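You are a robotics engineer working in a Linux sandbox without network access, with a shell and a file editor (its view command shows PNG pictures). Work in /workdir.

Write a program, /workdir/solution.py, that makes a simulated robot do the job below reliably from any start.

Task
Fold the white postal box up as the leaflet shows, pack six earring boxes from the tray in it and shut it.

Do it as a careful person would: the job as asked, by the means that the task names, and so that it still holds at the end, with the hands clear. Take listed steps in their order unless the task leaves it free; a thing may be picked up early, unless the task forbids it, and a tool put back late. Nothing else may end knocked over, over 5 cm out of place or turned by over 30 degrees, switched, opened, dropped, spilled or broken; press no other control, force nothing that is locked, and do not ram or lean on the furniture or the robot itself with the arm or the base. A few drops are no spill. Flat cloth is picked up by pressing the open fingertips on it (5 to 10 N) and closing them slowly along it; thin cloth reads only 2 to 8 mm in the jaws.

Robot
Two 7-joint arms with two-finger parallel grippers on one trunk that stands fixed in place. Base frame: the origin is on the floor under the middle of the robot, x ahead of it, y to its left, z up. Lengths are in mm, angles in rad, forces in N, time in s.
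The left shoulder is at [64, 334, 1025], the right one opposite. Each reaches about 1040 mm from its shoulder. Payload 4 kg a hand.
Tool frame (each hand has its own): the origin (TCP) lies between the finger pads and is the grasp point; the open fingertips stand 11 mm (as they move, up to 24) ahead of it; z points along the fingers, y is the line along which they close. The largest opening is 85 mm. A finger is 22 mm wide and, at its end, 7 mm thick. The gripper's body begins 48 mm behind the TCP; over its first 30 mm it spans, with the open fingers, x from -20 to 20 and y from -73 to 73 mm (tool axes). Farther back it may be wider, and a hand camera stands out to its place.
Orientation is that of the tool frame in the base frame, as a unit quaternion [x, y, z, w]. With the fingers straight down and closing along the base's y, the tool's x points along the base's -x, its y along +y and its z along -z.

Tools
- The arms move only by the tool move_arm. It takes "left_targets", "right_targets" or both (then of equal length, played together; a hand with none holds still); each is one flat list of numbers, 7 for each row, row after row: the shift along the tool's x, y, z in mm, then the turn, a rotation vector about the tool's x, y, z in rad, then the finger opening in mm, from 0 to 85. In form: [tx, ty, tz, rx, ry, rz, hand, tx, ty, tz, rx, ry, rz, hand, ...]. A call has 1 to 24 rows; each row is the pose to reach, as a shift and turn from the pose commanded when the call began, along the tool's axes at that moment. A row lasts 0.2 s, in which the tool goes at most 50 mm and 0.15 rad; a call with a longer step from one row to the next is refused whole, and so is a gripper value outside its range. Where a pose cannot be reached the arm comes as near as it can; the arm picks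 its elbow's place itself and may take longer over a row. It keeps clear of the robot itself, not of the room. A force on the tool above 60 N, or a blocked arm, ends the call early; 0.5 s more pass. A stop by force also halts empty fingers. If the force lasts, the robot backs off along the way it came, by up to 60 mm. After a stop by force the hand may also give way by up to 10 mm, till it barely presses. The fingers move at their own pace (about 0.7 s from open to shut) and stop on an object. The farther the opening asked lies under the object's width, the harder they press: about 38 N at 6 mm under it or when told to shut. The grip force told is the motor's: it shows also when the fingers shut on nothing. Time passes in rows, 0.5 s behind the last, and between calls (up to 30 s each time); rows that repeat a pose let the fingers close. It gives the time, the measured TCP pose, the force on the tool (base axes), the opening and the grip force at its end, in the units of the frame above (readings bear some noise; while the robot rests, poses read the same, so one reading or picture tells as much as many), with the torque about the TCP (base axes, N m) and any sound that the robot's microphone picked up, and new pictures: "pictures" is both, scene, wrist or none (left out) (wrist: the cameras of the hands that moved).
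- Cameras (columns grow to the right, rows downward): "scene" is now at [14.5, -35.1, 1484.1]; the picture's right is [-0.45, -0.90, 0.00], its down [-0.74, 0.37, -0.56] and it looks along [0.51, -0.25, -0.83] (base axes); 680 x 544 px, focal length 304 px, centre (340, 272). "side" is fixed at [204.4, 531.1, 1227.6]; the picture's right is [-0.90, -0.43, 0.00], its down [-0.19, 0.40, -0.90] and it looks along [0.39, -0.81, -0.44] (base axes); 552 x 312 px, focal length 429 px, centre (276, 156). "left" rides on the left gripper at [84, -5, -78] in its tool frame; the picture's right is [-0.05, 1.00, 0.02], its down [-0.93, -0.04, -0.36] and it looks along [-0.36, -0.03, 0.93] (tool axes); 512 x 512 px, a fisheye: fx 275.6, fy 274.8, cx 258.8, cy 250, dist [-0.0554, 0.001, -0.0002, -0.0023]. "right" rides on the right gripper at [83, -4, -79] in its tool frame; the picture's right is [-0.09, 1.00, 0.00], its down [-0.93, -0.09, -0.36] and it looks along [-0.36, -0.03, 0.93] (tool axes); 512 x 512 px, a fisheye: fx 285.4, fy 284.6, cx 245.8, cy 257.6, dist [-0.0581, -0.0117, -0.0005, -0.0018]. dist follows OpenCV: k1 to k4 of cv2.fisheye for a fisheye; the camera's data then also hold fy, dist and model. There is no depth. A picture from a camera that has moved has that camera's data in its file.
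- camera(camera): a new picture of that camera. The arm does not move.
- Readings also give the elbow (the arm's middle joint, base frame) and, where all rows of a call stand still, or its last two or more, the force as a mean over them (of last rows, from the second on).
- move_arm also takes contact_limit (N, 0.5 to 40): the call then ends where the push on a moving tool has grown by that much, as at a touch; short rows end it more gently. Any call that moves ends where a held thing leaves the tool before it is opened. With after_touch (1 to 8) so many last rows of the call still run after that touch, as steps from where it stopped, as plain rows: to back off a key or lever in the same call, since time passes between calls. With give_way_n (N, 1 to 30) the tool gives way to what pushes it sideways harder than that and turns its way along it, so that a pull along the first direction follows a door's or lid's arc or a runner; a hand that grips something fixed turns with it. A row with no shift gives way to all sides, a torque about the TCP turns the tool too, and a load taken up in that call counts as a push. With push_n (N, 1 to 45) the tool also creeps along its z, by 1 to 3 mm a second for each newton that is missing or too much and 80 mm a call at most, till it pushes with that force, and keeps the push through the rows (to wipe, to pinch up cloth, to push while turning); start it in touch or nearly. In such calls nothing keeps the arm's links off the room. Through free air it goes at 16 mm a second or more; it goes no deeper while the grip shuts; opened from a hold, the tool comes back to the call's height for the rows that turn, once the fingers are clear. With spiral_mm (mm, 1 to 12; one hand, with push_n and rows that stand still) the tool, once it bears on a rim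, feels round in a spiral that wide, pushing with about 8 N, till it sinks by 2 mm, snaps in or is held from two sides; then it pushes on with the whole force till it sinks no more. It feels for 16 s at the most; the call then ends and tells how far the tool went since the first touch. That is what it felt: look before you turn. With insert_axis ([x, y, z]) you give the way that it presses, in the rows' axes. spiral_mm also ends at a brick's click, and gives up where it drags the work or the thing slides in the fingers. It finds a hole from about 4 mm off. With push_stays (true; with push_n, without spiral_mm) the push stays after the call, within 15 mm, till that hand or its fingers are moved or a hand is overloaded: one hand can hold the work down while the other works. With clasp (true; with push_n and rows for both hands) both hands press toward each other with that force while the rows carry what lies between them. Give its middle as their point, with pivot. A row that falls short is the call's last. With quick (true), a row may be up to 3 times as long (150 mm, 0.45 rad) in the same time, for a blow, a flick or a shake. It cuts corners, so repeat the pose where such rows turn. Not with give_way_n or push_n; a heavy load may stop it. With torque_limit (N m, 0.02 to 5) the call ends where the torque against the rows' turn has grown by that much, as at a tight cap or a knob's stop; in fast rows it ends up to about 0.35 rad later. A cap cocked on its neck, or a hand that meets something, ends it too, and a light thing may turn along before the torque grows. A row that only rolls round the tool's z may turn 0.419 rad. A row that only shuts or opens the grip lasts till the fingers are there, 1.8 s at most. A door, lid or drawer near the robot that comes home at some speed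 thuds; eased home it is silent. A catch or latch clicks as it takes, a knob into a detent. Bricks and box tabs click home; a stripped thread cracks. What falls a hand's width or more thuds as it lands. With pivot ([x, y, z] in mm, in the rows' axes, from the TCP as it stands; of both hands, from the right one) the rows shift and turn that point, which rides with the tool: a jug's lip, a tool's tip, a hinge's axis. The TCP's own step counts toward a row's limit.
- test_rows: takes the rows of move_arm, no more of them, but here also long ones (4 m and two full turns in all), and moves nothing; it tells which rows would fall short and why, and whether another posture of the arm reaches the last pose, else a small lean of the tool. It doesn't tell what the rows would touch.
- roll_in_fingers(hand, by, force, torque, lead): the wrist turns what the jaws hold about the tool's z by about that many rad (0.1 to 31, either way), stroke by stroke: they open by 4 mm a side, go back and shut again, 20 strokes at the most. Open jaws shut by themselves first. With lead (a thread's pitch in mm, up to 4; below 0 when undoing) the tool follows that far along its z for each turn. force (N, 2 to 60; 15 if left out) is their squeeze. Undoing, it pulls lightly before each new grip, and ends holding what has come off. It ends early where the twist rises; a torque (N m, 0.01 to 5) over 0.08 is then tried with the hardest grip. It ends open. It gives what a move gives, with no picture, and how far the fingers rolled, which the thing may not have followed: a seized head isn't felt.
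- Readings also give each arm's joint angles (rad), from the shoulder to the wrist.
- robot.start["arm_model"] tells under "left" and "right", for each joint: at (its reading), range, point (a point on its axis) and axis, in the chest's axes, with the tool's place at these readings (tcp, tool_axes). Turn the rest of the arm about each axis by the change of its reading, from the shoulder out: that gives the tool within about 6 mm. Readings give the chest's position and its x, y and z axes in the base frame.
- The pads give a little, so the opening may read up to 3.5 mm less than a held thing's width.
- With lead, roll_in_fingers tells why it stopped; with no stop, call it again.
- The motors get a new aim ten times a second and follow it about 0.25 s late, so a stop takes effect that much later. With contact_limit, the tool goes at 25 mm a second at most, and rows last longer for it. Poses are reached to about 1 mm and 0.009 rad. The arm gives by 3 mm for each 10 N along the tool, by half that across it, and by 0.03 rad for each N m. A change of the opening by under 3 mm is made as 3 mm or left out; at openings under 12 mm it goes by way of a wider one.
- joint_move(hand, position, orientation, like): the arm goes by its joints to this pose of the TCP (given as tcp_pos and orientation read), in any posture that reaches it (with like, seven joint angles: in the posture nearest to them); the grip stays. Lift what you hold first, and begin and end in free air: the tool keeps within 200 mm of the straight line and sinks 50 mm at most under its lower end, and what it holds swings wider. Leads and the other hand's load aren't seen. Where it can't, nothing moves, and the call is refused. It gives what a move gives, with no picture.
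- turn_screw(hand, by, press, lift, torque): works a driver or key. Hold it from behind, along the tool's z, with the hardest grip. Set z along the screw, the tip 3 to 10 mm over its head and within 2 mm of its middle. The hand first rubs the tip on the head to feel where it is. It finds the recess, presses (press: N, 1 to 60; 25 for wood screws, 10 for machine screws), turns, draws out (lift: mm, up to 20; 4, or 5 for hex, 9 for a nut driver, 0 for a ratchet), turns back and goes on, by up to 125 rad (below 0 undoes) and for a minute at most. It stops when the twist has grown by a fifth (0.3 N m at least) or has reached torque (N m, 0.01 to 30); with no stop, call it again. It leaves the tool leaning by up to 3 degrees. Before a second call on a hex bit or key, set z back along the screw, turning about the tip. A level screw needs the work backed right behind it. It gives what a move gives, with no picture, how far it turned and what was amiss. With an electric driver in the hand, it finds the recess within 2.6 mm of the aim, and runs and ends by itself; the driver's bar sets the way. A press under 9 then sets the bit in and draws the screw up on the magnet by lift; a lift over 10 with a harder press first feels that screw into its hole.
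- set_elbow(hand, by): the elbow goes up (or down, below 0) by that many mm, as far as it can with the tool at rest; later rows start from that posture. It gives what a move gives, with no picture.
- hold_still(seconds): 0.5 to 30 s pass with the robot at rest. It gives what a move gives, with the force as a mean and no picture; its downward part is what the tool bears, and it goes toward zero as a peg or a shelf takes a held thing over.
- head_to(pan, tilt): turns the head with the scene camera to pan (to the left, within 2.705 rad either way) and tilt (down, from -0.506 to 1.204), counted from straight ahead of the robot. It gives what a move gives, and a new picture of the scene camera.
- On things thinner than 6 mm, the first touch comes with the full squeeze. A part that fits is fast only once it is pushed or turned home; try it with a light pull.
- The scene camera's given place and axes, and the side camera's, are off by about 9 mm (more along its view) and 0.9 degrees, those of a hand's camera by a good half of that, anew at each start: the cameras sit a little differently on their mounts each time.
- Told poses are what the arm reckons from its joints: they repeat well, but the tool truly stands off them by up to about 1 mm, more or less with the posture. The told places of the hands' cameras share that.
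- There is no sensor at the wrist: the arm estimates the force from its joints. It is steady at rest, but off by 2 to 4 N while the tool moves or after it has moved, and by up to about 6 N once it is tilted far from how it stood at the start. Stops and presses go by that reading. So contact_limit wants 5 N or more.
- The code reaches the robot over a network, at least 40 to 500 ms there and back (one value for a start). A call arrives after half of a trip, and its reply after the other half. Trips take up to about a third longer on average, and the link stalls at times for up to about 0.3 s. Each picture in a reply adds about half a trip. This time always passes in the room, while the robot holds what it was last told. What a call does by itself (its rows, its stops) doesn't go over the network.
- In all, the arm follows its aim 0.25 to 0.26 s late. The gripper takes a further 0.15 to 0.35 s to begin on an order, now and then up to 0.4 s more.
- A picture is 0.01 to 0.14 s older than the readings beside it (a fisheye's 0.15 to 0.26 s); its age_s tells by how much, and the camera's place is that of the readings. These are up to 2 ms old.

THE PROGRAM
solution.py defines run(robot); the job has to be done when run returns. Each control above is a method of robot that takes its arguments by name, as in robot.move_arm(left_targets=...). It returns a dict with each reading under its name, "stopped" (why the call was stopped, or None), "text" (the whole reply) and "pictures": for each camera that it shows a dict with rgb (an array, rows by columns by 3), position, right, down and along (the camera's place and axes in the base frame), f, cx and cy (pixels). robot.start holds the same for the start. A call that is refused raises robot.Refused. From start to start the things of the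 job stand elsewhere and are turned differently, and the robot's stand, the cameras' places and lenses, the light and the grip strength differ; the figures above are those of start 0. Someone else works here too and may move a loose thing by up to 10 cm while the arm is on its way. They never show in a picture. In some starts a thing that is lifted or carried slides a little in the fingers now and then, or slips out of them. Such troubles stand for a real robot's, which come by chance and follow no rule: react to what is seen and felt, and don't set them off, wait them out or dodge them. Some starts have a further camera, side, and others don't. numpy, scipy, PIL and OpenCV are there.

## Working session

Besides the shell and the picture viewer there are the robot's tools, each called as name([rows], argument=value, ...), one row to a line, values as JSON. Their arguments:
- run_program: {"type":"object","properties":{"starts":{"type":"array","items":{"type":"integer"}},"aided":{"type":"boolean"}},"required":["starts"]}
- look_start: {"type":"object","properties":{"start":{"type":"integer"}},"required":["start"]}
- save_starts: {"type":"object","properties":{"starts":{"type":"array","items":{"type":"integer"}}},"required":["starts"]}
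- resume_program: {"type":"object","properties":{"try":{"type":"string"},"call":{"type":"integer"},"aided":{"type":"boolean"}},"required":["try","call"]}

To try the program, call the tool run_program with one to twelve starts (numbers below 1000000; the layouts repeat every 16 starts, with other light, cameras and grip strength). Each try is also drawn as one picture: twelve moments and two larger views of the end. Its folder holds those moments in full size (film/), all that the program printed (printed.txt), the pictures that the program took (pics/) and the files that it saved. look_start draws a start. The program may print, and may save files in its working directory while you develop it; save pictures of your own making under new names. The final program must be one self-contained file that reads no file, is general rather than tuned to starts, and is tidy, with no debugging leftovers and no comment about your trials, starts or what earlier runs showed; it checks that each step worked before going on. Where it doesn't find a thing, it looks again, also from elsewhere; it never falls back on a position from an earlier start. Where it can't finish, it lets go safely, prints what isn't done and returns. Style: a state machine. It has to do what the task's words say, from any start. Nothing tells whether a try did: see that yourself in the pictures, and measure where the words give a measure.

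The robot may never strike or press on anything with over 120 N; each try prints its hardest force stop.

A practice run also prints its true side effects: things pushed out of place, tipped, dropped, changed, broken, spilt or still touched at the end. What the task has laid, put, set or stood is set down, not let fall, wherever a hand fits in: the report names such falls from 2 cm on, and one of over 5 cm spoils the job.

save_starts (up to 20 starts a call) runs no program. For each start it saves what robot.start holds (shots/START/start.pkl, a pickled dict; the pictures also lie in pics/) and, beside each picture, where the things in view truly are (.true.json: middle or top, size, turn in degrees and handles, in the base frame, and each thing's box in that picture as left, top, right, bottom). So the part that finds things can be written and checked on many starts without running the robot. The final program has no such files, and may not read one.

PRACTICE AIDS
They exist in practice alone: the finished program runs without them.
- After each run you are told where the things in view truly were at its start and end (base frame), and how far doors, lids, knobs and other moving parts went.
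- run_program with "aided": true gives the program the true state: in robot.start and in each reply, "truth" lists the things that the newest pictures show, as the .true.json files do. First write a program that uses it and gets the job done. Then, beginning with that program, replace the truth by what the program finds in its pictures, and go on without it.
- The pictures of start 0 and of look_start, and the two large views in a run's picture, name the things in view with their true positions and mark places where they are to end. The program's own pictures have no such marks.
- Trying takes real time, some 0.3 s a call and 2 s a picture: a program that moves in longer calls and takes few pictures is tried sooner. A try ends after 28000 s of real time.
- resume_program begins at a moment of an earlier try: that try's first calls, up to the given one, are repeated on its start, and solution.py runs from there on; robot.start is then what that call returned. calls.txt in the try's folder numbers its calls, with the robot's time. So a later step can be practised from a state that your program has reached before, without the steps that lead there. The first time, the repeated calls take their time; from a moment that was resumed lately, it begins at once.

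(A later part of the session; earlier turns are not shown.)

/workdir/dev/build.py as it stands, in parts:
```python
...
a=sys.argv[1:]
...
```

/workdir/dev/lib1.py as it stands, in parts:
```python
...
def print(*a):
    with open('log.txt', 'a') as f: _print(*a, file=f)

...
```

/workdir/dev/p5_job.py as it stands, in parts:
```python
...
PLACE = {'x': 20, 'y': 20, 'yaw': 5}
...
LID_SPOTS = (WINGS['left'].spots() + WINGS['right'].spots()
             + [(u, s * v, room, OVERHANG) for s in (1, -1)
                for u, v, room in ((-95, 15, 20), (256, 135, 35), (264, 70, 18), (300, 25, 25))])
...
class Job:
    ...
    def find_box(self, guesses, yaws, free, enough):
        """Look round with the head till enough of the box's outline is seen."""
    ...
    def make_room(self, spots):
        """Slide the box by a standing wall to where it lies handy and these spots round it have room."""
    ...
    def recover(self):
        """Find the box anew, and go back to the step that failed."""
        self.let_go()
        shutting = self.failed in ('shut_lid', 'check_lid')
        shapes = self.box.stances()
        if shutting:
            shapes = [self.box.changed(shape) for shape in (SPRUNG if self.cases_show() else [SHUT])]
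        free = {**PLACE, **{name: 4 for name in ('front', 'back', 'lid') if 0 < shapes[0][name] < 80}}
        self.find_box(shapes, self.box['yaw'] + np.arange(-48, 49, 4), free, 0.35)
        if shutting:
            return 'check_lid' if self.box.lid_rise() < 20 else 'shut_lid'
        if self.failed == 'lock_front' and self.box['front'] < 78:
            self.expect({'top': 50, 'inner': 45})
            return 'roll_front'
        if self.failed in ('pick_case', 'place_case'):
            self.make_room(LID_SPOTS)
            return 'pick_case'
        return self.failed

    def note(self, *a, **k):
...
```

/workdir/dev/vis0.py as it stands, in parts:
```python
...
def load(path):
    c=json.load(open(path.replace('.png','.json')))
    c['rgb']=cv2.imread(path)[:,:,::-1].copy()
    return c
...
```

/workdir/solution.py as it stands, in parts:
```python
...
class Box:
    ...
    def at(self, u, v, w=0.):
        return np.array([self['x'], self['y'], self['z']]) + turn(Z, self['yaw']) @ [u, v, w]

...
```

```bash
cd /workdir/dev && cat p0_head.py p3_t_cases.py p4_arms.py; cat d_wrap.py
```

```text
"""Fold a postal box from its flat blank, pack six earring boxes in it and shut it.

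Lengths are in mm, angles in degrees and forces in N.
"""
import collections
import contextlib
import dataclasses
import math

import cv2
import numpy as np
from scipy import linalg, ndimage, optimize
from scipy.spatial.transform import Rotation

HANDS = ('left', 'right')
OTHER = {'left': 'right', 'right': 'left'}
SIGN = {'left': 1, 'right': -1}
X, Y, Z = np.eye(3)


class Trouble(Exception):
    """A step has not worked."""


def sin(angle):
    return math.sin(math.radians(angle))


def cos(angle):
    return math.cos(math.radians(angle))


def toward(angle):
    return np.array([cos(angle), sin(angle)])


def bearing(v):
    return math.degrees(math.atan2(v[1], v[0]))


def wrap(angle, half=180.):
    return (angle + half) % (2 * half) - half


def unit(v):
    return np.asarray(v, float) / np.linalg.norm(v)


def turn(axis, angle):
    return Rotation.from_rotvec(np.radians(angle) * np.asarray(axis, float)).as_matrix()



# ---------------------------------------------------------------- the earring boxes
# An earring box is called a case here; its place is [x, y, yaw].

CASE_SIDE, CASE_HEIGHT = 39., 16.
TRAY_FLOOR, TRAY_RIM = 4., 11.


def case_outline(case, eye, top):
    """The case as it appears on the level of its top."""
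    corners = np.array([[*(case[:2] + CASE_SIDE / math.sqrt(2) * toward(case[2] + angle)), z]
                        for angle in range(45, 360, 90) for z in (top, top - CASE_HEIGHT)])
    return cv2.convexHull(cast(corners, eye, top).astype(np.float32))[:, 0]


def blueness(rgb, white):
    warm, green = np.moveaxis(tint(rgb) - white, -1, 0)
    return -warm - np.abs(green)


def find_cases(view, white, top, grid):
    """The places of the cases on this grid, whose tops are about at the given level."""
    rgb, seen = view.from_above(top, grid)
    blue = np.clip((blueness(rgb, white) - 0.03) / 0.15, 0, 1) * seen
    from_middle = np.linalg.norm(square(np.zeros(2), 40), axis=2)
    inside, around = from_middle < 18, (from_middle > 30) & (from_middle < 38)
    score, cases = cv2.filter2D(blue, -1, inside / inside.sum() - around / around.sum()), []
    while score.max() > 0.42:
        cases.append(np.r_[grid.reshape(-1, 2)[score.argmax()], 0])
        score[np.linalg.norm(grid - cases[-1][:2], axis=2) < 35] = 0
    misfits = np.zeros(len(cases))
    for i in list(range(len(cases))) * 2:
        cases[i], misfits[i] = fit_case(view, white, top, cases[i], cases[:i] + cases[i + 1:])
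    find_cases.debug = misfits  # dev
    return [case for case, misfit in zip(cases, misfits) if misfit < 0.4]


def fit_case(view, white, top, case, others):
    """Gives the case's exact place, and the share of its area by which the picture differs from that."""
    grid = square(case, 42)
    rgb, seen = view.from_above(top, grid)
    blue, from_middle = blueness(rgb, white), np.linalg.norm(grid - case[:2], axis=2)
    blue = np.clip(1.3 * blue / max(0.1, np.percentile(blue[from_middle < 18], 65)) - 0.15, 0, 1)
    seen &= (from_middle < 40) & (paint(grid, [(case_outline(other, view.eye, top), 1) for other in others]) < 0.1)

    def misfit(place):
        printed = np.abs((grid - place[:2]) @ turn(Z, place[2])[:2, :2]).max(2) < 14
        misses = (paint(grid, [(case_outline(place, view.eye, top), 1)]) - blue) ** 2
        return (misses * np.where(printed, 0.2, 1))[seen].sum() / CASE_SIDE ** 2

    case = min((np.r_[case[:2], yaw] for yaw in range(0, 90, 15)), key=misfit)
    options = {'initial_simplex': np.vstack([case, case + np.diag([3, 3, 6])]), 'xatol': 0.2, 'fatol': 1}
    found = optimize.minimize(misfit, case, method='Nelder-Mead', options=options)
    return found.x, found.fun + 0.6 * (1 - seen[from_middle < 20].mean())


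def finger_prints(point, closing, reaches=(25, 32, 39)):
    """Points under the two fingers as they stand open about a case."""
    return np.array([point[:2] + s * reach * toward(closing) + across * toward(closing + 90)
                     for s in (1, -1) for reach in reaches for across in (-11, -5, 0, 5, 11)])


def clearance(points, cases):
    """How far the points stay from these cases."""
    return min([np.abs((points - case[:2]) @ turn(Z, case[2])[:2, :2]).max(1).min() - CASE_SIDE / 2 for case in cases] + [99])

# ---------------------------------------------------------------- the arms
# A hand's pose is [x, y, z, azimuth, lean x, lean y, gap]: the point midway between the finger ends, the way
# that the hand's camera stands out, how far the hand leans toward x and y, and the opening.

AT_EASE = [0.4, 0.15, 0.7, 1.8, -0.1, 1.3, -0.8]  # joint angles of an arm that stands aside


def attitude(azimuth, lean_x, lean_y):
    return turn([-lean_y, lean_x, 0], 1.) @ turn(Z, azimuth) @ np.diag([1., -1., -1.])


def tool_frame(pose):
    R = attitude(*pose[3:6])
    return pose[:3] - R[:, 2] * finger_reach(pose[6]), R


def changed(pose, **values):
    pose = np.array(pose, float)
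    for name, value in values.items():
        pose[{'z': 2, 'azimuth': 3, 'lean': slice(4, 6), 'gap': 6}[name]] = value
    return pose


class Arms:
    def __init__(self, robot):
        self.robot, self.reply, self.clicks = robot, robot.start, 0
        self.shoulder, self.aim = {}, {}
        for hand in HANDS:
            joint = np.array(robot.start['arm_model'][hand]['point'][1]) @ np.array(self.reply['chest axes'])
            self.shoulder[hand] = joint + self.reply['chest position']
            roll = SIGN[hand] * math.degrees(self.reply[hand + '_joint angles'][6])
            azimuth = self.outward(hand, self.reply[hand + '_tcp_pos']) - roll
            self.aim[hand] = changed(np.zeros(7), azimuth=azimuth, gap=np.clip(self.gap(hand), 0, 85))
            self.aim[hand] = self.measured(hand)

    def outward(self, hand, point):
        """The azimuth in the middle of the wrist's range."""
        return bearing(np.asarray(point)[:2] - self.shoulder[hand][:2])

    def azimuth(self, hand, point, wanted):
        middle = self.outward(hand, point)
        return middle + wrap(wanted - middle)

    def strain(self, hand, pose):
        """How far the pose lies beyond what the arm reaches with ease."""
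        wrist = pose[:3] - 330 * attitude(*pose[3:6])[:, 2]
        distance = np.linalg.norm(wrist - self.shoulder[hand])
        return max(0, abs(pose[3] - self.outward(hand, pose)) - 150) + max(0, distance - 680, 290 - distance)

    def gap(self, hand):
        return self.reply[hand + '_finger_gap']

    def force(self, hand):
        return np.array(self.reply[hand + '_ft_force'], float)

    def tool(self, hand):
        return np.array(self.reply[hand + '_tcp_pos']), Rotation.from_quat(self.reply[hand + '_orientation']).as_matrix()

    def measured(self, hand):
        (tcp, R), (azimuth, gap) = self.tool(hand), self.aim[hand][[3, 6]]
        lean = math.degrees(math.atan2(np.hypot(*R[:2, 2]), -R[2, 2])) * toward(bearing(-R[:, 2]))
        azimuth += wrap(bearing(turn([lean[1], -lean[0], 0], 1.) @ R[:, 0]) - azimuth)
        return np.r_[tcp + R[:, 2] * finger_reach(gap), azimuth, lean, gap]

    def give(self, hand):
        """How far the hand is held off its aim; the arm is springy, so this shows even a light push."""
        return (self.measured(hand) - self.aim[hand])[:3]

    def take(self, reply):
        self.reply = {**self.reply, **reply}
        self.clicks += sum(line.count('click') for line in reply['text'].split('\n') if line.startswith('heard'))

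    def wait(self, seconds):
        self.take(self.robot.hold_still(seconds=seconds))

    def play(self, rows, **options):
        """One call of move_arm through these poses; tells why it stopped, if it did."""
        for hand, poses in rows.items():
            origin, axes = tool_frame(self.aim[hand])
            options[hand + '_targets'] = [
                float(value) for pose, (tcp, R) in zip(poses, map(tool_frame, poses))
                for value in (*(tcp - origin) @ axes, *Rotation.from_matrix(axes.T @ R).as_rotvec(), pose[6])]
        self.take(self.robot.move_arm(pictures='none', **options))
        for hand, poses in rows.items():
            self.aim[hand] = poses[-1]
            if self.reply['stopped'] or 'push_n' in options or np.linalg.norm(self.give(hand)) > 15:
                self.aim[hand] = self.measured(hand)
        return self.reply['stopped']

    def together(self, ways, step=45., swing=8., **options):
        """Move the hands through their poses, by step mm and swing degrees a row at most."""
        ways = {hand: np.vstack([self.aim[hand], way]) for hand, way in ways.items()}
        legs = {hand: np.diff(way, axis=0) for hand, way in ways.items()}
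        counts = 1
        for leg in legs.values():
            turned = np.linalg.norm(leg[:, 3:6], axis=1)
            shifted = np.linalg.norm(leg[:, :3], axis=1) + 0.45 * turned + 0.2 * np.abs(leg[:, 6])
            counts = np.maximum(counts, np.ceil(np.maximum(shifted / step, turned / swing)).astype(int))
        rows = {hand: [way[i] + legs[hand][i] * (k + 1) / n for i, n in enumerate(counts) for k in range(n)]
                for hand, way in ways.items()}
        part, done = {hand: poses[:24] for hand, poses in rows.items()}, 24
        stopped = self.play(part, **options)
        if stopped and 'left the tool' in stopped:  # also told when card that a finger pushes slides off it
            behind = sum(np.linalg.norm(np.array(part[hand])[:, :6] - self.aim[hand][:6], axis=1) for hand in part)
            done = min(np.argmin(behind) + 1, counts.sum() - 1)
        elif stopped and 'contact_limit' in options:
            return True
        elif stopped:
            raise Trouble(stopped)
        return done < counts.sum() and self.together({hand: rows[hand][done:] for hand in rows}, step, swing, **options)

    def move(self, hand, way, **options):
        return self.together({hand: way}, **options)

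    def shift(self, hand, by, **options):
        return self.move(hand, self.aim[hand] + np.r_[by, 0, 0, 0, 0], **options)

    def grip(self, hand, gap):
        self.move(hand, [changed(self.aim[hand], gap=gap)] * 4)

    def glide(self, ways):
        """A move in free air, after which the hands are where they are aimed."""
        for _ in range(2):
            self.together(ways)
            self.aim.update({hand: self.measured(hand) for hand in ways})
            ends = {hand: np.atleast_2d(way)[-1] for hand, way in ways.items()}
            ways = {hand: end for hand, end in ends.items() if np.linalg.norm(self.aim[hand] - end) > 15}
            if not ways:
                return
        raise Trouble('a hand does not get to its place')

    def rise(self, hand, z):
        if self.aim[hand][2] < z - 5:
            self.glide({hand: changed(self.aim[hand], z=z)})

    def over(self, hand, pose, z):
        """Go up to the height z, then across to above the pose; the wrist turns well away from the other hand."""
        here, there = (changed(p, z=max(z, p[2])) for p in (self.aim[hand], pose))
        way = [here, there]
        if abs(here[3] - there[3]) > 30:
            s = SIGN[hand]
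            clear = s * self.aim[OTHER[hand]][1] + 250
            way[1:1] = [np.r_[max(p[0], 430), s * clear, p[2:]] for p in (here, there) if s * p[1] < clear]
        self.glide({hand: way})

    def aside(self, *hands, z):
        """Go up to the height z, then out of the way."""
        ways = {hand: [changed(self.aim[hand], z=max(z, self.aim[hand][2])),
                       np.r_[self.shoulder[hand] + (350, 50 * SIGN[hand], 0), 60 * SIGN[hand], 0, 0, 85]] for hand in hands}
        ways = {hand: way for hand, way in ways.items() if np.linalg.norm(way[1] - self.aim[hand]) > 20}
        if ways:
            self.glide(ways)
        for hand in hands:
            self.unwind(hand)

    def unwind(self, hand):
        """Bring an arm that stands aside into a posture in which its joints have room both ways."""
        if np.abs(np.subtract(self.reply[hand + '_joint angles'], AT_EASE)).max() > 1:
            tcp, R = tool_frame(self.aim[hand])
            with contextlib.suppress(self.robot.Refused):
                self.take(self.robot.joint_move(hand=hand, position=tcp.tolist(), like=AT_EASE,
                                                orientation=Rotation.from_matrix(R).as_quat().tolist()))

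    def settle(self, hand, pose, **options):
        """Go exactly to a pose that should be free."""
        self.move(hand, pose, **options)
        miss = np.linalg.norm(self.measured(hand)[:3] - pose[:3])
        if miss > 4:
            raise Trouble(f'something is in the way of the {hand} hand')
        if miss > 0.7:
            self.aim[hand] = self.measured(hand)
            self.move(hand, pose)

    def press(self, hand, force=40):
        """Press on what is just below, without pushing it sideways, and keep pressing."""
        free = self.force(hand)
        if not self.shift(hand, -20 * Z, contact_limit=6):
            raise Trouble('there is nothing to hold down')
        self.move(hand, [self.aim[hand]] * 5, push_n=force, push_stays=True)
        eased = self.aim[hand] + np.r_[(self.force(hand) - free)[:2] / 1.8, np.zeros(5)]
        self.move(hand, [eased] * 5, push_n=force, push_stays=True)

    def touch_down(self, hand, lowest):
        """Lower the hand till it meets something, and give the height of that."""
        while self.move(hand, changed(self.aim[hand], z=lowest), contact_limit=6):
            self.shift(hand, -3 * Z)
            if self.give(hand)[2] > 1.5:
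                return self.measured(hand)[2]
        raise Trouble('the hand meets nothing where the box was seen')




# ================= development wrapper
import zlib, pickle, time as _time, traceback
np.set_printoptions(suppress=True, precision=1, linewidth=250)
SHORT = {'front wall': 'front', 'wall top': 'top', 'inner wall': 'inner', 'back wall': 'back', 'lid flap': 'tuck', 'left lid wing': 'left wing', 'right lid wing': 'right wing'}
ABBR = lambda k: k if ' ' not in k else ''.join(w[0] for w in k.split())
def log(*a):
    with open('log.txt', 'a') as f: print(*a, file=f)
def fmt(v):
    if isinstance(v, (float, np.floating)): return f'{v:.2f}' if abs(v) < 2 else f'{v:.1f}'
    if isinstance(v, dict): return '{' + ' '.join(f'{ABBR(k)}={fmt(x)}' for k, x in v.items()) + '}'
    return str(v)
class Counting:
    def __init__(s, robot): s.r, s.n, s.q = robot, 0, {}
    def __getattr__(s, name):
        f = getattr(s.r, name)
        if name in ('start', 'Refused'): return f
        def call(**k):
            s.n += 1
            r = f(**k)
            extra = [l[:170] for l in r['text'].split('\n') if not l.startswith(('time', 'left_', 'right_', 'chest', 'head', 'left joints', 'right joints', 'picture', 'Picture')) and 'changed by as much' not in l and 'stops so far' not in l and name != 'camera']
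            if name == 'joint_move': log(f'  #{s.n} unwind', k['hand'], s.q.get(k['hand']), np.array(r[k['hand'] + '_joint angles']), np.array(r[k['hand'] + '_tcp_pos']) - k['position'])
            for h in HANDS:
                if h + '_joint angles' in r:
                    s.q[h] = q = np.array(r[h + '_joint angles'])
                    m = np.minimum([3.05, 2.2, 3.05, 2.53, 3.05, 2.04, 3.05] - np.abs(q), [9, 9, 9, q[3], 9, 9, 9])
                    if m.min() < 0.15 and name == 'move_arm': log(f'  #{s.n} limit', h, q)
            if extra: log(f'  #{s.n} note:', extra)
            return r
        return call
def true_box(reply):
    T = {}
    for t in reply.get('truth', []):
        if t['name'] == 'white postal box': T.update(x=t['centre'][0], y=t['centre'][1], z=t['foot_top_z'][0], yaw=t['yaw'] + 90, tip=t['tilt'])
        elif 'now' in t and t['name'].startswith('white'): T[SHORT.get(t['name'][17:], t['name'][17:])] = t['now']
    return T
class DevJob(Job):
    def __init__(s, robot):
        super().__init__(Counting(robot))
        s.seen = {}
    def view(s, camera):
        v = super().view(camera)
        for t in s.arms.reply.get('truth', []):
            if t['name'] == 'tray': s.tray = t
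        cs = [t for t in s.arms.reply.get('truth', []) if t['name'] == 'earring box']
        s.loose = [np.array(t['centre'][:2]) for t in cs]
        odd = s.box and [(s.box.local(t['centre']).round().tolist(), t['tilt']) for t in cs if t['tilt'] > 3 or t['centre'][2] > s.box['z'] + 20]
        if odd and camera == 'right' and s.table: log(f'  #{s.robot.n} odd', odd)
        if KEEP:
            pic = dict(v.data); pic['rgb'] = cv2.imencode('.png', np.asarray(pic['rgb']))[1]
            with open('views.pkl', 'ab') as f:
                pickle.dump(dict(n=s.robot.n, name=camera, pic=pic, hands=v.hands, mount=v.mount, box=s.box and s.box.values, truth=s.arms.reply.get('truth'), state=getattr(s, 'state', '')), f)
        return v
    def place_case(s):
        if not DROPS or DROPS[0][0] > s.packed: return super().place_case()
        _, kind, a, b, az = DROPS.pop(0); A = s.arms
        pose = s.pose('right', (a, b, CARRY + s.taken[1]), az, gap=A.aim['right'][6])
        if kind == 'tray':
            t = s.tray; pose[:2] = t['centre'][:2] + turn(Z, t['yaw'] % 180)[:2, :2] @ (a, b)
        if kind == 'case':
            pose[:2] = np.add(max((c for c in s.loose if np.linalg.norm(c - A.aim['right'][:2]) > 20 and c[1] < s.tray['centre'][1] + 80), key=lambda c: c[1]), (a, b))
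        A.move('right', changed(A.aim['right'], z=pose[2]), step=15); A.move('right', pose, step=30); A.grip('right', 50)
        s.look_down('right', pose[:3] - 40 * Z, 290); s.note('dropped', kind=kind, a=a)
        raise Trouble('forced drop')
    def note(s, tag, *hands, **k):
        A = s.arms
        t = f'#{s.robot.n} t={A.reply["time"]:.0f} {tag} ' + ' '.join(f'{a}={fmt(b)}' for a, b in k.items())
        for h in hands:
            t += f' | {h[0]} {s.box.local(A.measured(h)[:3])} e={A.give(h)} f={A.force(h)} g={A.gap(h)}'
        if tag == 'STATE': t += ' Q ' + ' '.join(str(np.array(A.reply[h + '_joint angles'])) for h in HANDS)
        T = true_box(A.reply)
        if 'x' in T and s.box and not hands:
            c = s.box.point('floor', 0, 0)
            t += f' ERR {c[0] - T["x"]:.1f},{c[1] - T["y"]:.1f},{wrap(s.box["yaw"] - T["yaw"]):.1f}'
        new = {a: b for a, b in T.items() if abs(b - s.seen.get(a, 0)) > 0.9}
        s.seen.update(new)
        log(t + (' || ' + fmt(new) if new else ''))
        if tag == 'TROUBLE':
            log('   at', [(f.name, f.lineno) for f in traceback.extract_tb(__import__('sys').exc_info()[2])][1:])
            s.nt = getattr(s, 'nt', 0) + 1
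            if s.nt > MAXT: raise SystemExit
        if tag in PEEK: s.view(PEEK[tag]); s.note('peek')
        if tag == 'STATE':
            with open('states.txt', 'a') as f:
                print(s.robot.n, k['name'], pickle.dumps({a: (b.values if isinstance(b, Box) else b) for a, b in vars(s).items() if a not in ('robot', 'arms', 'seen', 'table')} | {'edge': s.table and s.table.edge, 'space': s.table and zlib.compress(pickle.dumps(s.table.space.astype(np.int16)))} | {'aim': A.aim, 'clicks': A.clicks}).hex(), file=f)
            if k['name'] == STOP: raise SystemExit
def run(robot):
    job = DevJob(robot)
    try:
        if RESUME:
            rec = RESUME[min(RESUME, key=lambda t: abs(t - robot.start['time']))]; job.robot.n = rec[2]
            d = pickle.loads(bytes.fromhex(rec[1]))
            job.arms.aim = d.pop('aim'); job.box = Box(**d.pop('box'))
            job.table = Table.__new__(Table); job.table.edge = d.pop('edge'); sp = d.pop('space'); job.table.space = sp and pickle.loads(zlib.decompress(sp)).astype(float)
            d.pop('table', None); job.arms.clicks = d.pop('clicks', 0)
            vars(job).update(d)
            job.state = rec[0]; job.run()
        else:
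            job.run()
    except SystemExit:
        pass
    except Exception:
        log('FAIL', traceback.format_exc().strip().split('\n')[-1], [(f.name, f.lineno) for f in traceback.extract_tb(__import__('sys').exc_info()[2])][2:])
```

```bash
cd /workdir && ls runs | tail -20; ls runs/075_start216; python3 - <<'E'
import json,glob
for f in sorted(glob.glob('/workdir/shots/*/pics/*scene*.true.json'))[:20]:
    d=json.load(open(f))
    L=d if isinstance(d,list) else d.get('things',d)
    import collections
    print(f.split('/')[3], dict(collections.Counter(t['name'] for t in L if not t['name'].startswith('white postal box:'))) )
E
```

```text
072_start205
072_start206
072_start210
072_start211
073_start127
074_start127
075_start201
075_start207
075_start208
075_start209
075_start212
075_start213
075_start214
075_start215
075_start216
075_start217
075_start218
075_start219
076_start216
077_start216
calls.txt
film
film.png
log.txt
pics
printed.txt
solution.py
states.txt
views.pkl
0 {'white postal box': 1, 'earring box': 6, 'white postal box inside': 1, 'tray': 1, 'white postal box front wall': 1, 'white postal box left front ear': 1, 'white postal box left side': 1, 'white postal box wall top': 1, 'white postal box inner wall': 1, 'white postal box back wall': 1, 'white postal box left back ear': 1}
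1 {'white postal box': 1, 'earring box': 6, 'white postal box inside': 1, 'white postal box left side': 1, 'white postal box left front ear': 1, 'white postal box left back ear': 1, 'white postal box front wall': 1, 'white postal box wall top': 1, 'white postal box inner wall': 1, 'white postal box back wall': 1, 'white postal box left lid wing': 1}
10 {'white postal box': 1, 'earring box': 6, 'white postal box inside': 1, 'white postal box front wall': 1, 'white postal box wall top': 1, 'white postal box inner wall': 1, 'white postal box left front ear': 1, 'white postal box right front ear': 1, 'white postal box left side': 1, 'white postal box right side': 1, 'white postal box back wall': 1}
100 {'white postal box': 1, 'earring box': 6, 'white postal box inside': 1, 'white postal box right side': 1, 'white postal box right back ear': 1, 'white postal box right front ear': 1, 'white postal box back wall': 1, 'white postal box right lid wing': 1, 'white postal box front wall': 1, 'white postal box wall top': 1, 'white postal box lid': 1}
101 {'white postal box': 1, 'earring box': 6, 'white postal box inside': 1, 'spray bottle trigger': 1, 'white postal box inner wall': 1, 'white postal box wall top': 1, 'white postal box left front ear': 1, 'white postal box front wall': 1, 'white postal box left side': 1, 'white postal box right front ear': 1, 'white postal box right side': 1}
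102 {'white postal box': 1, 'earring box': 6, 'white postal box inside': 1, 'white postal box front wall': 1, 'white postal box wall top': 1, 'white postal box inner wall': 1, 'white postal box right front ear': 1, 'white postal box right side': 1, 'white postal box left front ear': 1, 'white postal box left side': 1, 'white postal box back wall': 1}
103 {'white postal box': 1, 'earring box': 6, 'white postal box inside': 1, 'tray': 1, 'white postal box left lid wing': 1, 'white postal box left back ear': 1, 'white postal box left side': 1, 'white postal box lid': 1, 'white postal box back wall': 1, 'white postal box inner wall': 1, 'white postal box left front ear': 1}
104 {'white postal box': 1, 'earring box': 6, 'white postal box inside': 1, 'white postal box inner wall': 1, 'white postal box wall top': 1, 'white postal box front wall': 1, 'white postal box left front ear': 1, 'white postal box right front ear': 1, 'white postal box left side': 1, 'white postal box right side': 1, 'white postal box back wall': 1}
105 {'white postal box': 1, 'earring box': 6, 'white postal box inside': 1, 'white postal box left side': 1, 'white postal box left front ear': 1, 'white postal box left back ear': 1, 'white postal box front wall': 1, 'white postal box wall top': 1, 'white postal box back wall': 1, 'white postal box inner wall': 1, 'white postal box left lid wing': 1}
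106 {'white postal box': 1, 'earring box': 6, 'white postal box inside': 1, 'white postal box left back ear': 1, 'white postal box left side': 1, 'white postal box back wall': 1, 'white postal box left lid wing': 1, 'white postal box lid': 1, 'white postal box left front ear': 1, 'white postal box front wall': 1, 'white postal box wall top': 1}
107 {'white postal box': 1, 'earring box': 6, 'white postal box inside': 1, 'white postal box back wall': 1, 'white postal box right side': 1, 'white postal box front wall': 1, 'white postal box left side': 1, 'white postal box right back ear': 1, 'white postal box wall top': 1, 'white postal box left back ear': 1, 'white postal box right front ear': 1}
108 {'white postal box': 1, 'earring box': 6, 'white postal box inside': 1, 'white postal box back wall': 1, 'white postal box right back ear': 1, 'white postal box lid': 1, 'white postal box right lid wing': 1, 'white postal box right side': 1, 'white postal box left back ear': 1, 'white postal box left lid wing': 1, 'white postal box lid flap': 1}
109 {'white postal box': 1, 'earring box': 6, 'white postal box inside': 1, 'white postal box left side': 1, 'white postal box left front ear': 1, 'white postal box left back ear': 1, 'white postal box front wall': 1, 'white postal box wall top': 1, 'white postal box back wall': 1, 'white postal box inner wall': 1, 'tray': 1}
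11 {'white postal box': 1, 'earring box': 6, 'white postal box inside': 1, 'white postal box front wall': 1, 'white postal box wall top': 1, 'white postal box inner wall': 1, 'white postal box left front ear': 1, 'white postal box left side': 1, 'white postal box right front ear': 1, 'white postal box right side': 1, 'white postal box back wall': 1}
110 {'white postal box': 1, 'earring box': 6, 'white postal box inside': 1, 'white postal box right back ear': 1, 'white postal box back wall': 1, 'white postal box right lid wing': 1, 'white postal box right side': 1, 'white postal box lid': 1, 'tray': 1, 'postal box leaflet': 1, 'white postal box lid flap': 1}
111 {'white postal box': 1, 'earring box': 6, 'white postal box inside': 1, 'white postal box front wall': 1, 'white postal box left side': 1, 'white postal box left front ear': 1, 'white postal box wall top': 1, 'white postal box inner wall': 1, 'white postal box back wall': 1, 'white postal box left back ear': 1, 'white postal box right side': 1}
112 {'white postal box': 1, 'earring box': 6, 'white postal box inside': 1, 'white postal box left front ear': 1, 'white postal box inner wall': 1, 'white postal box wall top': 1, 'white postal box front wall': 1, 'white postal box left side': 1, 'white postal box right front ear': 1, 'white postal box right side': 1, 'white postal box left back ear': 1}
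113 {'white postal box': 1, 'earring box': 6, 'white postal box inside': 1, 'white postal box left side': 1, 'white postal box left back ear': 1, 'white postal box back wall': 1, 'white postal box left lid wing': 1, 'white postal box left front ear': 1, 'tray': 1, 'white postal box lid': 1, 'white postal box front wall': 1}
114 {'white postal box': 1, 'earring box': 6, 'white postal box inside': 1, 'white postal box left side': 1, 'white postal box left front ear': 1, 'white postal box front wall': 1, 'white postal box wall top': 1, 'white postal box inner wall': 1, 'white postal box left back ear': 1, 'white postal box back wall': 1, 'white postal box right front ear': 1}
115 {'white postal box': 1, 'earring box': 6, 'white postal box inside': 1, 'white postal box back wall': 1, 'white postal box left back ear': 1, 'white postal box lid': 1, 'white postal box right back ear': 1, 'white postal box left side': 1, 'white postal box right side': 1, 'white postal box left lid wing': 1, 'white postal box front wall': 1}
```

```bash
cd /workdir/dev && cat p1_model.py p2_vision.py p3_search.py
```

```text
# ---------------------------------------------------------------- the box
# Box axes: u from the floor's middle toward the lid, v to the left, w up from the table.

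CARD = 3.0


def mirrored(half):
    return half + [(u, -v) for u, v in reversed(half)]


def blank_panels():
    """name: (parent, point on the crease, crease axis, outline on the flat blank)."""
    panels = {
        'floor': (None, None, None, mirrored([(-69, 91.5), (69, 91.5)])),
        'front': ('floor', (-69, 0), Y, mirrored([(-106, 92.7), (-69, 92.7)])),
        'top': ('front', (-106, 0), Y, mirrored([(-112, 88.5), (-106, 88.5)])),
        'inner': ('top', (-112, 0), Y, mirrored([(-148.2, 33.5), (-150, 35), (-150, 65.5), (-148.2, 67),
                                                 (-148.2, 86), (-112, 88.5)])),
        'back': ('floor', (69, 0), -Y, mirrored([(69, 92.7), (106, 92.7)])),
        'lid': ('back', (106, 0), -Y, mirrored([(106, 88), (235, 88)])),
        'tuck': ('lid', (235, 0), -Y, mirrored([(235, 82), (264, 71.3)])),
    }
    for hand, s in zip(HANDS, (1, -1)):
        def sided(points):
            return [(u, s * v) for u, v in points[::s]]
        panels[hand + ' side'] = ('floor', (0, s * 91.5), s * X,
                                  sided([(-66, 91.5), (-66, 128.5), (66, 128.5), (66, 91.5)]))
        panels[hand + ' front ear'] = (hand + ' side', (-66, 0), Y,
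                                       sided([(-113, 94.8), (-113, 117), (-92, 127), (-66, 127), (-66, 94.8)]))
        panels[hand + ' back ear'] = (hand + ' side', (66, 0), -Y,
                                      sided([(66, 94.8), (66, 127), (90, 127), (110, 117), (110, 94.8)]))
        panels[hand + ' wing'] = ('lid', (0, s * 88), s * X,
                                  sided([(113, 88), (114, 95), (122, 105), (144, 116.7), (217, 116.7), (228, 88)]))
    return {k: (p, c, a, np.array(o, float)) for k, (p, c, a, o) in panels.items()}


PANELS = blank_panels()
SLOTS = [np.array([(-65.3, s * 32), (-65.3, s * 68.5), (-61.2, s * 68.5), (-61.2, s * 32)][::-s], float) for s in (1, -1)]


def within(outline, points):
    """Which of the 2-D points lie inside the outline."""
    a, b = outline, np.roll(outline, -1, 0)
    x, y = points[..., 0, None], points[..., 1, None]
    cross = (a[:, 1] > y) != (b[:, 1] > y)
    at = a[:, 0] + (y - a[:, 1]) * (b[:, 0] - a[:, 0]) / np.where(a[:, 1] == b[:, 1], 1, b[:, 1] - a[:, 1])
    return (cross & (x < at)).sum(-1) % 2 == 1


def outline_samples(spacing=4.):
    """Points along each panel's cut edges and creases: name -> (points, outward normals, is a cut edge)."""
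    samples = {}
    for name, (_, _, _, outline) in PANELS.items():
        points, normals = [], []
        for ring in [outline] + (SLOTS if name == 'floor' else []):
            for a, b in zip(ring, np.roll(ring, -1, 0)):
                length = np.linalg.norm(b - a)
                if length > 6:
                    along = (b - a) / length
                    for t in np.linspace(3, length - 3, max(1, round((length - 6) / spacing) + 1)):
                        points.append(a + t * along)
                        normals.append([-along[1], along[0]])
        points, normals = np.array(points), np.array(normals)
        joined = np.zeros(len(points), bool)
        for other, (_, _, _, ring) in PANELS.items():
            if other != name:
                joined |= within(ring, points + 0.5 * normals)
        samples[name] = points, normals, ~joined
    return samples


SAMPLES = outline_samples()


class Box:
    """Where the box is (x, y, z of the table, yaw of u, whether it is tipped back on its lid) and how far each crease is folded."""

    def __init__(self, **values):
        self.values = dict.fromkeys(['x', 'y', 'z', 'yaw', 'on lid'] + list(PANELS)[1:], 0.)
        self.values.update(values)

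    def __getitem__(self, name):
        return self.values[name]

    def changed(self, changes):
        return Box(**{**self.values, **changes})

    def stances(self):
        """The ways in which it can stand as it is folded."""
        return [self] + [self.changed({'on lid': 1 - self['on lid']})] * int(20 < self['back'] < 70)

    def walls(self, play):
        return {name: play for name in ('left side', 'right side', 'back') if self[name]}

    def lid_rise(self):
        return 180 - self['back'] - self['lid']

    def at(self, u, v, w=0.):
        return np.array([self['x'], self['y'], self['z']]) + turn(Z, self['yaw']) @ [u, v, w]

    def local(self, point):
        return turn(Z, -self['yaw']) @ (np.asarray(point) - self.at(0, 0))

    def frames(self):
        """name -> (R, t), which take a point of the flat blank's middle plane to the base frame."""
        frames, tip = {}, self['on lid'] * self['back']
        for name, (parent, crease, axis, _) in PANELS.items():
            if parent is None:
                (R, t), crease, axis, angle = (turn(Z, self['yaw']), self.at(0, 0, CARD / 2)), (69, 0), Y, tip
            else:
                (R, t), angle = frames[parent], self[name]
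            fold, pivot = turn(axis, angle), np.array([*crease, 0.])
            frames[name] = R @ fold, t + R @ (pivot - fold @ pivot)
        return frames

    def point(self, name, u, v, off=0.):
        R, t = self.frames()[name]
        return R @ [u, v, off] + t

    def height(self):
        return max((PANELS[name][3] @ R[2, :2] + t[2]).max() for name, (R, t) in self.frames().items()) - self['z']

    def footprint(self):
        """Points (u, v) under the cut edges."""
        frames = self.changed({'x': 0, 'y': 0, 'yaw': 0}).frames()
        return np.vstack([points[cut][::4] @ frames[name][0][:2, :2].T + frames[name][1][:2]
                          for name, (points, _, cut) in SAMPLES.items()])

    def hits(self, eye, points, skip=None):
        """For each point, the share of the way from the eye to it at which the ray first meets card."""
        first = np.full(len(points), np.inf)
        for name, (R, t) in self.frames().items():
            if name == skip:
                continue
            e, p = (eye - t) @ R, (points - t) @ R
            for face in (-CARD / 2, CARD / 2):
                share = (face - e[2]) / np.where(p[:, 2] == e[2], 1e-9, p[:, 2] - e[2])
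                met = (share > 0) & within(PANELS[name][3], e[:2] + share[:, None] * (p[:, :2] - e[:2]))
                first = np.where(met, np.minimum(first, share), first)
        return first


# ---------------------------------------------------------------- seeing

CELL = 4.
GRID = np.stack(np.meshgrid(np.arange(-100, 1100, CELL), np.arange(-760, 760, CELL), indexing='ij'), -1)


def cells(points):
    return (np.asarray(points)[..., :2] - GRID[0, 0]) / CELL


class View:
    """One picture with its camera. mount is the camera's own error: a shift (mm) and a turn (degrees)."""

    def __init__(self, picture, name, mount=None, hands=()):
        self.name, self.data, self.hands = name, picture, hands
        self.rgb = np.asarray(picture['rgb'], np.float32)
        self.told = np.array(picture['position'], float)
        self.axes = Rotation.from_matrix(np.array([picture['right'], picture['down'], picture['along']]).T).as_matrix()
        self.remount(np.zeros(6) if mount is None else mount)
        self.smooth = cv2.GaussianBlur(self.rgb, (0, 0), 0.7)

    def remount(self, mount):
        self.mount = np.array(mount, float)
        self.eye = self.told + self.axes @ self.mount[:3]
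        self.R = self.axes @ turn(self.mount[3:], 1.)

    def project(self, points):
        d, c = (np.asarray(points, float) - self.eye) @ self.R, self.data
        r = np.hypot(d[..., 0], d[..., 1]) + 1e-9
        angle = np.arctan2(r, d[..., 2])
        if 'dist' in c:
            bent = angle * np.polyval(list(c['dist'])[::-1] + [1.], angle ** 2)
        else:
            bent = np.tan(np.minimum(angle, 1.3))
        bent = np.where(angle > 1.25, 9., bent) / r
        return np.stack([c['cx'] + c['f'] * bent * d[..., 0], c['cy'] + c.get('fy', c['f']) * bent * d[..., 1]], -1)

    def covers(self, pixels, margin=6):
        h, w, _ = self.rgb.shape
        inside = (pixels > margin).all(-1) & (pixels < (w - margin, h - margin)).all(-1)
        if 'dist' in self.data:
            inside &= np.linalg.norm(pixels - (self.data['cx'], self.data['cy']), axis=-1) < 1.0 * self.data['f'] - margin
        return inside

    def unhidden(self, points):
        """Which points no hand or arm hides."""
        clear = np.ones(points.shape[:-1], bool)
        way = points - self.eye
        for middle, R, half in self.hands:
            e, d = (self.eye - middle) @ R, way @ R
            d = np.where(np.abs(d) < 1e-9, 1e-9, d)
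            a, b = (-half - e) / d, (half - e) / d
            enter, leave = np.minimum(a, b).max(-1), np.maximum(a, b).min(-1)
            clear &= ~((enter < leave) & (enter > 0) & (enter < 1))
        return clear

    def sample(self, image, pixels):
        pixels = pixels.astype(np.float32)
        return cv2.remap(image, pixels[..., 0], pixels[..., 1], cv2.INTER_LINEAR, borderMode=cv2.BORDER_REPLICATE)

    def from_above(self, z, grid=GRID):
        """The colours of the level z at the grid's points, and which of these the camera sees."""
        points = np.dstack([grid, np.full(grid.shape[:2], z)])
        pixels = self.project(points)
        return self.sample(self.rgb, pixels), self.covers(pixels) & self.unhidden(points)


def hand_solids(tcp, R, gap, elbow=None):
    """Boxes (middle, axes, half sizes) that enclose a hand and, given its elbow, its arm."""
    tip = finger_reach(gap)
    parts = [((0, 0, -110), (42, 48, 62)), ((0, 0, -70), (22, 76, 30))]
    for s in (1, -1):
        parts += [((0, s * (gap / 2 + 7), tip - 20), (13, 9, 22)),
                  ((0, s * (gap / 2 + 16), tip - 52), (22, 28, 20))]
    if elbow is not None:
        parts += [((65, 0, -105), (50, 52, 38)), ((0, 0, -260), (55, 55, 110))]
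    solids = [(tcp + R @ middle, R, np.array(half, float)) for middle, half in parts]
    if elbow is not None:
        wrist = tcp - 310 * R[:, 2]
        along = unit(np.array(elbow) - wrist)
        across = unit(np.cross(along, [0.1, 0.2, 1.]))
        solids.append(((wrist + elbow) / 2, np.array([across, np.cross(along, across), along]).T, np.array([60, 60, 220.])))
    return solids


def finger_reach(gap):
    """How far the finger ends stand ahead of the TCP."""
    return math.sqrt(57.5 ** 2 - (gap / 2 - 5.5) ** 2) - 33.


def visible_edges(box, view):
    """Outline points that the view should show with the table or a dark cut edge beyond them."""
    found = []
    for name, (R, t) in box.frames().items():
        points, normals, cut = SAMPLES[name]
        facing = (view.eye - t) @ R[:, 2]
        flat = np.c_[points + CARD / 2 * normals * ~cut[:, None], np.full(len(points), math.copysign(CARD / 2, facing))]
        P, N = flat @ R.T + t, np.c_[normals, np.zeros(len(points))] @ R.T
        sight = (view.eye - P) / np.linalg.norm(view.eye - P, axis=1, keepdims=True)
        edge_shows = cut & ((sight * N).sum(1) > 0.45)
        out = N - edge_shows[:, None] * np.sign(facing) * R[:, 2]
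        pixels = view.project(P)
        before = box.hits(view.eye, P - 2.5 * out)
        beyond = box.hits(view.eye, P + np.where(cut, 2.5, 1)[:, None] * N, skip=name)
        good = view.covers(pixels) & view.unhidden(P - 3 * out) & view.unhidden(P + 3 * out)
        good &= (before > 0.99) & np.isfinite(before)
        good &= np.where(edge_shows, beyond > 0.99, np.isinf(beyond) & (np.abs(sight @ R[:, 2]) > 0.25))
        along = view.project(P + np.cross(R[:, 2], N)) - pixels
        across = along[:, ::-1] * (1, -1) / (np.linalg.norm(along, axis=1, keepdims=True) + 1e-9)
        across *= np.sign(((view.project(P + out) - pixels) * across).sum(1, keepdims=True))
        if good.any():
            found.append((name, flat[good], pixels[good], across[good]))
    return found


def find_edges(view, pixels, across, span):
    """Where, within span pixels across the expected edge, white card gives way to something darker or browner; and whether it does."""
    steps = np.arange(-span - 3, span + 3.01, 0.5)
    lines, along = pixels[:, None] + steps[None, :, None] * across[:, None], across[:, None, ::-1] * (1, -1)
    rgb = np.mean([view.sample(view.smooth, lines + k * along) for k in (-2, 0, 2)], 0)
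    light, warm = rgb.min(2), np.log((rgb[..., 0] + 10) / (rgb[..., 2] + 10))
    dims = (light[:, :-4] - light[:, 4:]) / np.maximum(light.max(1, keepdims=True), 80)
    fall = (np.maximum(dims, 0) + 0.8 * (warm[:, 4:] - warm[:, :-4]))[:, 3:-3]
    steps = steps[5:-5]
    best = np.argmax(fall[:, 1:-1] * (1 - 0.4 * (steps[1:-1] / span) ** 2), 1) + 1
    rows = np.arange(len(best))
    a, b, c = fall[rows, best - 1], fall[rows, best], fall[rows, best + 1]
    shift = steps[best] + 0.25 * (a - c) / np.minimum(a - 2 * b + c, -1e-6)
    real = (b >= a) & (b >= c) & (b > 0.1)
    return pixels + np.where(real, shift, 0)[:, None] * across, real


def fit_box(box, views, free, spans=(8, 4, 2.5), remount=False):
    """Move the free values (name: how far they may be off) till the outline lies on the pictures' edges.

    Gives the box and the share of its outline that was found, among the edges that run the worst way.
    With remount the cameras' mounts move too.
    """
    names = list(free)
    cameras = sorted({view.name for view in views}) if remount else []
    loose = np.array([free[n] for n in names] + [5, 5, 5, 0.6, 0.6, 0.6] * len(cameras), float)
    prior = np.array([box[n] for n in names] + [0.] * 6 * len(cameras))
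    x = np.r_[prior[:len(names)], [v for c in cameras for v in next(w for w in views if w.name == c).mount]]

    def apply(x):
        for view in views if remount else ():
            at = len(names) + 6 * cameras.index(view.name)
            view.remount(x[at:at + 6])
        return box.changed(dict(zip(names, x)))

    def misses(x):
        frames = apply(x).frames()
        return np.concatenate([((view.project(flat @ frames[name][0].T + frames[name][1]) - seen) * across).sum(1)
                               for view, name, flat, seen, across in matches])

    for span in spans:
        matches, expected, now = [], np.zeros((2, 2)), apply(x)
        for view in views:
            for name, flat, pixels, across in visible_edges(now, view):
                seen, real = find_edges(view, pixels, across, span)
                matches.append((view, name, flat[real], seen[real], across[real]))
                expected += across.T @ across
        if sum(len(m[2]) for m in matches) < 8:
            return box, 0.
        for step in range(4):
            miss = misses(x)
            if step % 2 == 0:
                slope = np.array([(misses(x + 0.01 * e) - miss) / 0.01 for e in np.eye(len(x))]).T
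            weight = 1 / (1 + (miss / (span / 4)) ** 2) ** 2
            x = x - np.linalg.solve(slope.T @ (weight[:, None] * slope) + np.diag(4 / loose ** 2),
                                    slope.T @ (weight * miss) + 4 * (x - prior) / loose ** 2)
    across = np.vstack([match[4] for match in matches])[np.abs(misses(x)) < 0.6 * span]
    few = 5 * np.eye(2)
    return apply(x), float(linalg.eigvalsh(across.T @ across + few * len(across) / expected.trace(), expected + few)[0])


def tint(rgb):
    """Colour without brightness, so that shadows don't show."""
    red, green, blue = np.moveaxis(np.log(cv2.GaussianBlur(rgb, (0, 0), 0.6) + 3), -1, 0)
    return np.dstack([red - blue, green - (red + blue) / 2])


def cast(points, eye, z):
    """Where the points appear on the level z."""
    return (eye + (points - eye) * ((eye[2] - z) / np.maximum(eye[2] - points[..., 2:], 20)))[..., :2]


def square(middle, reach, cell=1):
    return np.moveaxis(np.mgrid[-reach:reach:cell, -reach:reach:cell], 0, -1) + middle[:2]


def paint(grid, polygons):
    """A slightly blurred picture of these polygons (corners, value from 0 to 1) on a grid of 1 mm."""
    image = np.zeros(3 * np.array(grid.shape[:2]), np.uint8)
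    for corners, value in polygons:
        cv2.fillPoly(image, [np.round(48 * (corners - grid[0, 0])[:, ::-1] + 16).astype(np.int32)], 255 * value, shift=4)
    image = cv2.resize(image, grid.shape[1::-1], interpolation=cv2.INTER_AREA)
    return cv2.GaussianBlur(image.astype(np.float32) / 255, (0, 0), 1.2)


def white_faces(box, eye, grid):
    """The box's white faces as they appear against the table; its cut edges are brown."""
    faces, edges = [], []
    for name, (R, t) in box.frames().items():
        up = np.sign((eye - t) @ R[:, 2]) * CARD / 2 * R[:, 2]
        faces.append(PANELS[name][3] @ R[:, :2].T + t + up)
        points, normals, cut = SAMPLES[name]
        P, N = points[cut] @ R[:, :2].T + t, normals[cut] @ R[:, :2].T
        along = 2.5 * np.cross(N, R[:, 2])
        pieces = np.stack([along + up, along - up, -along - up, -along + up], 1) + (P + 0.05 * N)[:, None]
        edges.append(pieces[((eye - P) * N).sum(1) > 0])
    edges = np.vstack(edges)
    edges = edges[box.hits(eye, edges.mean(1)) > 0.995]
    return paint(grid, [(cast(face, eye, box['z']), 1) for face in faces] + [(e, 0.3) for e in cast(edges, eye, box['z'])])


def read_creases(box, view, table, creases):
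    """Gives the box with each of these creases (name: least and most angle) as the picture shows it."""
    grid = square(box.at(60, 0), 280)
    rgb, seen = view.from_above(box['z'], grid)
    colour, faces = tint(rgb), white_faces(box, view.eye, grid)
    card = seen & (faces > 0.9)
    off_white = np.linalg.norm(colour - np.median(colour[card], 0), axis=2)
    bright = rgb[..., 2] > 0.65 * np.median(rgb[card, 2])
    near = seen & (faces < 0.1) & ndimage.maximum_filter(faces > 0.9, 41)
    white = np.clip(1.1 - 1.2 * off_white / np.median(off_white[near]), 0, 1)
    least_miss = np.where(table.inland(grid) > 5, -1, -0.3 * bright)  # beyond the table, other things may be white too

    def misfit(guess):
        return (np.maximum(white_faces(guess, view.eye, grid) - white, least_miss) ** 2)[seen].sum()

    for step, reach in ((5, 360), (2, 10), (1, 2)):
        for name, (least, most) in creases.items():
            angles = np.arange(max(least, box[name] - reach), min(most, box[name] + reach) + 0.1, step)
            box = min([box] + [box.changed({name: angle}) for angle in angles], key=misfit)
    read_creases.misfit = misfit  # dev
    read_creases.debug = white * seen, white_faces(box, view.eye, grid)  # dev
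    return box


def silhouette(box, eye):
    """The cells of the table that the box hides from the eye."""
    mask = np.zeros(GRID.shape[:2], np.uint8)
    for name, (R, t) in box.frames().items():
        corners = cast(PANELS[name][3] @ R[:, :2].T + t, eye, box['z'])
        cv2.fillPoly(mask, [np.round(16 * cells(corners)[:, ::-1]).astype(np.int32)], 1, shift=4)
    return mask > 0


def slopes(image, blur):
    return np.dstack(np.gradient(cv2.GaussianBlur(image.astype(np.float32), (0, 0), blur)))


def search_box(box, view, yaws):
    """Look all over the table for the box's outline at these turns; gives the box there and how well it matches."""
    rgb, seen = view.from_above(box['z'])
    edges = slopes(np.log(rgb.min(2) + 10), 1.2) * seen[..., None]
    edges /= np.linalg.norm(edges, axis=2, keepdims=True) + 0.04
    best, found = -1., box
    for yaw in yaws:
        shape = slopes(silhouette(box.changed({'yaw': yaw}), view.eye), 1.)
        left, top, width, height = cv2.boundingRect(shape.any(2).astype(np.uint8))
        match = cv2.matchTemplate(edges, shape[top:top + height, left:left + width], cv2.TM_CCORR)
        _, score, _, (column, row) = cv2.minMaxLoc(match / np.linalg.norm(shape, axis=2).sum())
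        if score > best:
            best = score
            found = box.changed({'x': box['x'] + CELL * (row - top), 'y': box['y'] + CELL * (column - left), 'yaw': yaw})
    return found, best



HANDY = (450, -50, 90)
OVERHANG = -1000


class Table:
    """The table's front edge, and how far each spot is from the things that stand on it."""

    def __init__(self, view, box):
        rgb, seen = view.from_above(box['z'])
        red, green, blue = np.log(cv2.GaussianBlur(rgb, (0, 0), 0.7) + 8).transpose(2, 0, 1)
        colour = np.dstack([red - green, blue - green, 0.3 * green])
        from_box = CELL * ndimage.distance_transform_edt(~silhouette(box, view.eye))
        around = seen & (from_box > 10) & (from_box < 60)
        bare = around & (np.linalg.norm(colour - np.median(colour[around], 0), axis=2) < 0.08)
        x, y = ((GRID - box.at(0, 0)[:2]) / 300).transpose(2, 0, 1)
        terms = np.dstack([np.ones_like(x), x, y, x * x, x * y, y * y])
        for reach in (120, 240, 400):
            A = terms[bare]
            shading = terms @ np.linalg.solve(A.T @ A + np.diag([0, 5, 5, 50, 50, 50]), A.T @ colour[bare])
            bare = (np.linalg.norm(colour - shading, axis=2) < 0.085) & (from_box < reach)
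            bare = ndimage.binary_propagation(around & bare, mask=ndimage.binary_opening(bare, iterations=2))
        columns = np.flatnonzero(bare.sum(0) > 25)
        front = GRID[bare[:, columns].argmax(0), columns]
        lines = [np.polyfit((a[1], b[1]), (a[0], b[0]), 1) for a in front[::4] for b in front[::4] if b[1] - a[1] > 100]
        if not lines:
            raise Trouble('the table is not in sight')
        self.edge = max(lines, key=lambda line: (np.abs(np.polyval(line, front[:, 1]) - front[:, 0]) < 6).sum())
        things = ndimage.binary_opening(~bare & (from_box > 9) & (self.inland(GRID) > 15), np.ones((3, 3)))
        self.space = CELL * (ndimage.distance_transform_edt(~things) - ndimage.distance_transform_edt(things))

    def inland(self, points):
        return points[..., 0] - np.polyval(self.edge, points[..., 1])

    def room(self, points):
        return ndimage.map_coordinates(self.space, np.moveaxis(cells(points), -1, 0), order=1, mode='nearest')

    def crowding(self, places, spots):
        """For each place (x, y, yaw) of the box, how much its spots (u, v, room, way to the edge) lack."""
        places, spots = np.asarray(places, float)[..., None, :], np.asarray(spots, float)
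        at = (places[..., 0] + 1j * places[..., 1]
              + (spots[:, 0] + 1j * spots[:, 1]) * np.exp(1j * np.radians(places[..., 2])))
        points = np.stack([at.real, at.imag], -1)
        return np.maximum(0, np.maximum(spots[:, 2] - self.room(points), spots[:, 3] - self.inland(points)))

    def cost(self, places, spots):
        """Low where the box has room and lies handy: before the robot, with its lid to the left."""
        return (self.crowding(places, spots) ** 2).sum(-1) + ((np.subtract(places, HANDY) / (8, 20, 1.5)) ** 2).sum(-1)

    def best_place(self, spots):
        places = np.mgrid[400:600:5, -260:140:5, 65:116:5].reshape(3, -1).T
        return places[np.argmin(np.concatenate([self.cost(part, spots) for part in np.array_split(places, 20)]))]

    def way(self, start, goal, spots, steps=16):
        """Places along which the box can slide from start to goal clear of everything."""
        def strain(middle):
            places = np.vstack([start, middle.reshape(-1, 3), goal])
            passed = np.vstack([places[1:-1], (places[1:] + places[:-1]) / 2])
            return np.r_[(np.diff(places, axis=0) * (1, 1, 3)).ravel(), self.crowding(passed, spots).ravel()]

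        middle = optimize.least_squares(strain, np.linspace(start, goal, steps + 1)[1:-1].ravel(), max_nfev=40).x
        return np.vstack([start, middle.reshape(-1, 3), goal])
```

```bash
cd /workdir/dev && python3 - <<'E'
s=open('p5_job.py').read()
old="""        free = {**PLACE, **{name: 4 for name in ('front', 'back', 'lid') if 0 < shapes[0][name] < 80}}
        self.find_box("""
assert old in s
old2="""        if self.failed in ('pick_case', 'place_case'):
            self.make_room(LID_SPOTS)
            return 'pick_case'
"""
new2="""        if self.failed in ('pick_case', 'place_case'):
            if np.linalg.norm(self.box.at(0, 0) - shapes[0].at(0, 0)) > 15:
                self.make_room(LID_SPOTS)
            return 'pick_case'
"""
assert old2 in s
s=s.replace(old2,new2)
open('p5_job.py','w').write(s)
E
./build.py --final && cd .. && wc -l solution.py && (python3 -m pyflakes solution.py 2>&1 | head); grep -n "note\|# dev\|debug\|truth" solution.py; awk 'length>130' solution.py | wc -l; awk 'length>120' solution.py | wc -l
cd /tmp && python3 - <<'E'
import ast
src=open('/workdir/solution.py').read()
tree=ast.parse(src)
# unused locals
for fn in ast.walk(tree):
    if isinstance(fn,ast.FunctionDef):
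        st={n.id for n in ast.walk(fn) if isinstance(n,ast.Name) and isinstance(n.ctx,ast.Store)}|{a.arg for a in fn.args.args}
        ld={n.id for n in ast.walk(fn) if isinstance(n,ast.Name) and isinstance(n.ctx,ast.Load)}
        u=st-ld-{'_','self'}
        if u: print('unused',fn.name,u)
names={n.id for n in ast.walk(tree) if isinstance(n,ast.Name) and isinstance(n.ctx,ast.Load)}|{n.attr for n in ast.walk(tree) if isinstance(n,ast.Attribute) and isinstance(n.ctx,ast.Load)}|{n.value for n in ast.walk(tree) if isinstance(n,ast.Constant) and isinstance(n.value,str)}
for n in ast.walk(tree):
    if isinstance(n,(ast.FunctionDef,ast.ClassDef)) and n.name not in names and not n.name.startswith('__'): print('unused def',n.name)
for n in tree.body:
    if isinstance(n,ast.Assign):
        for t in ast.walk(n.targets[0]):
            if isinstance(t,ast.Name) and t.id not in names: print('unused const',t.id)
E
```

```text
1552 solution.py
python3.13: No module named pyflakes
2
28
unused find_box {'score'}
```

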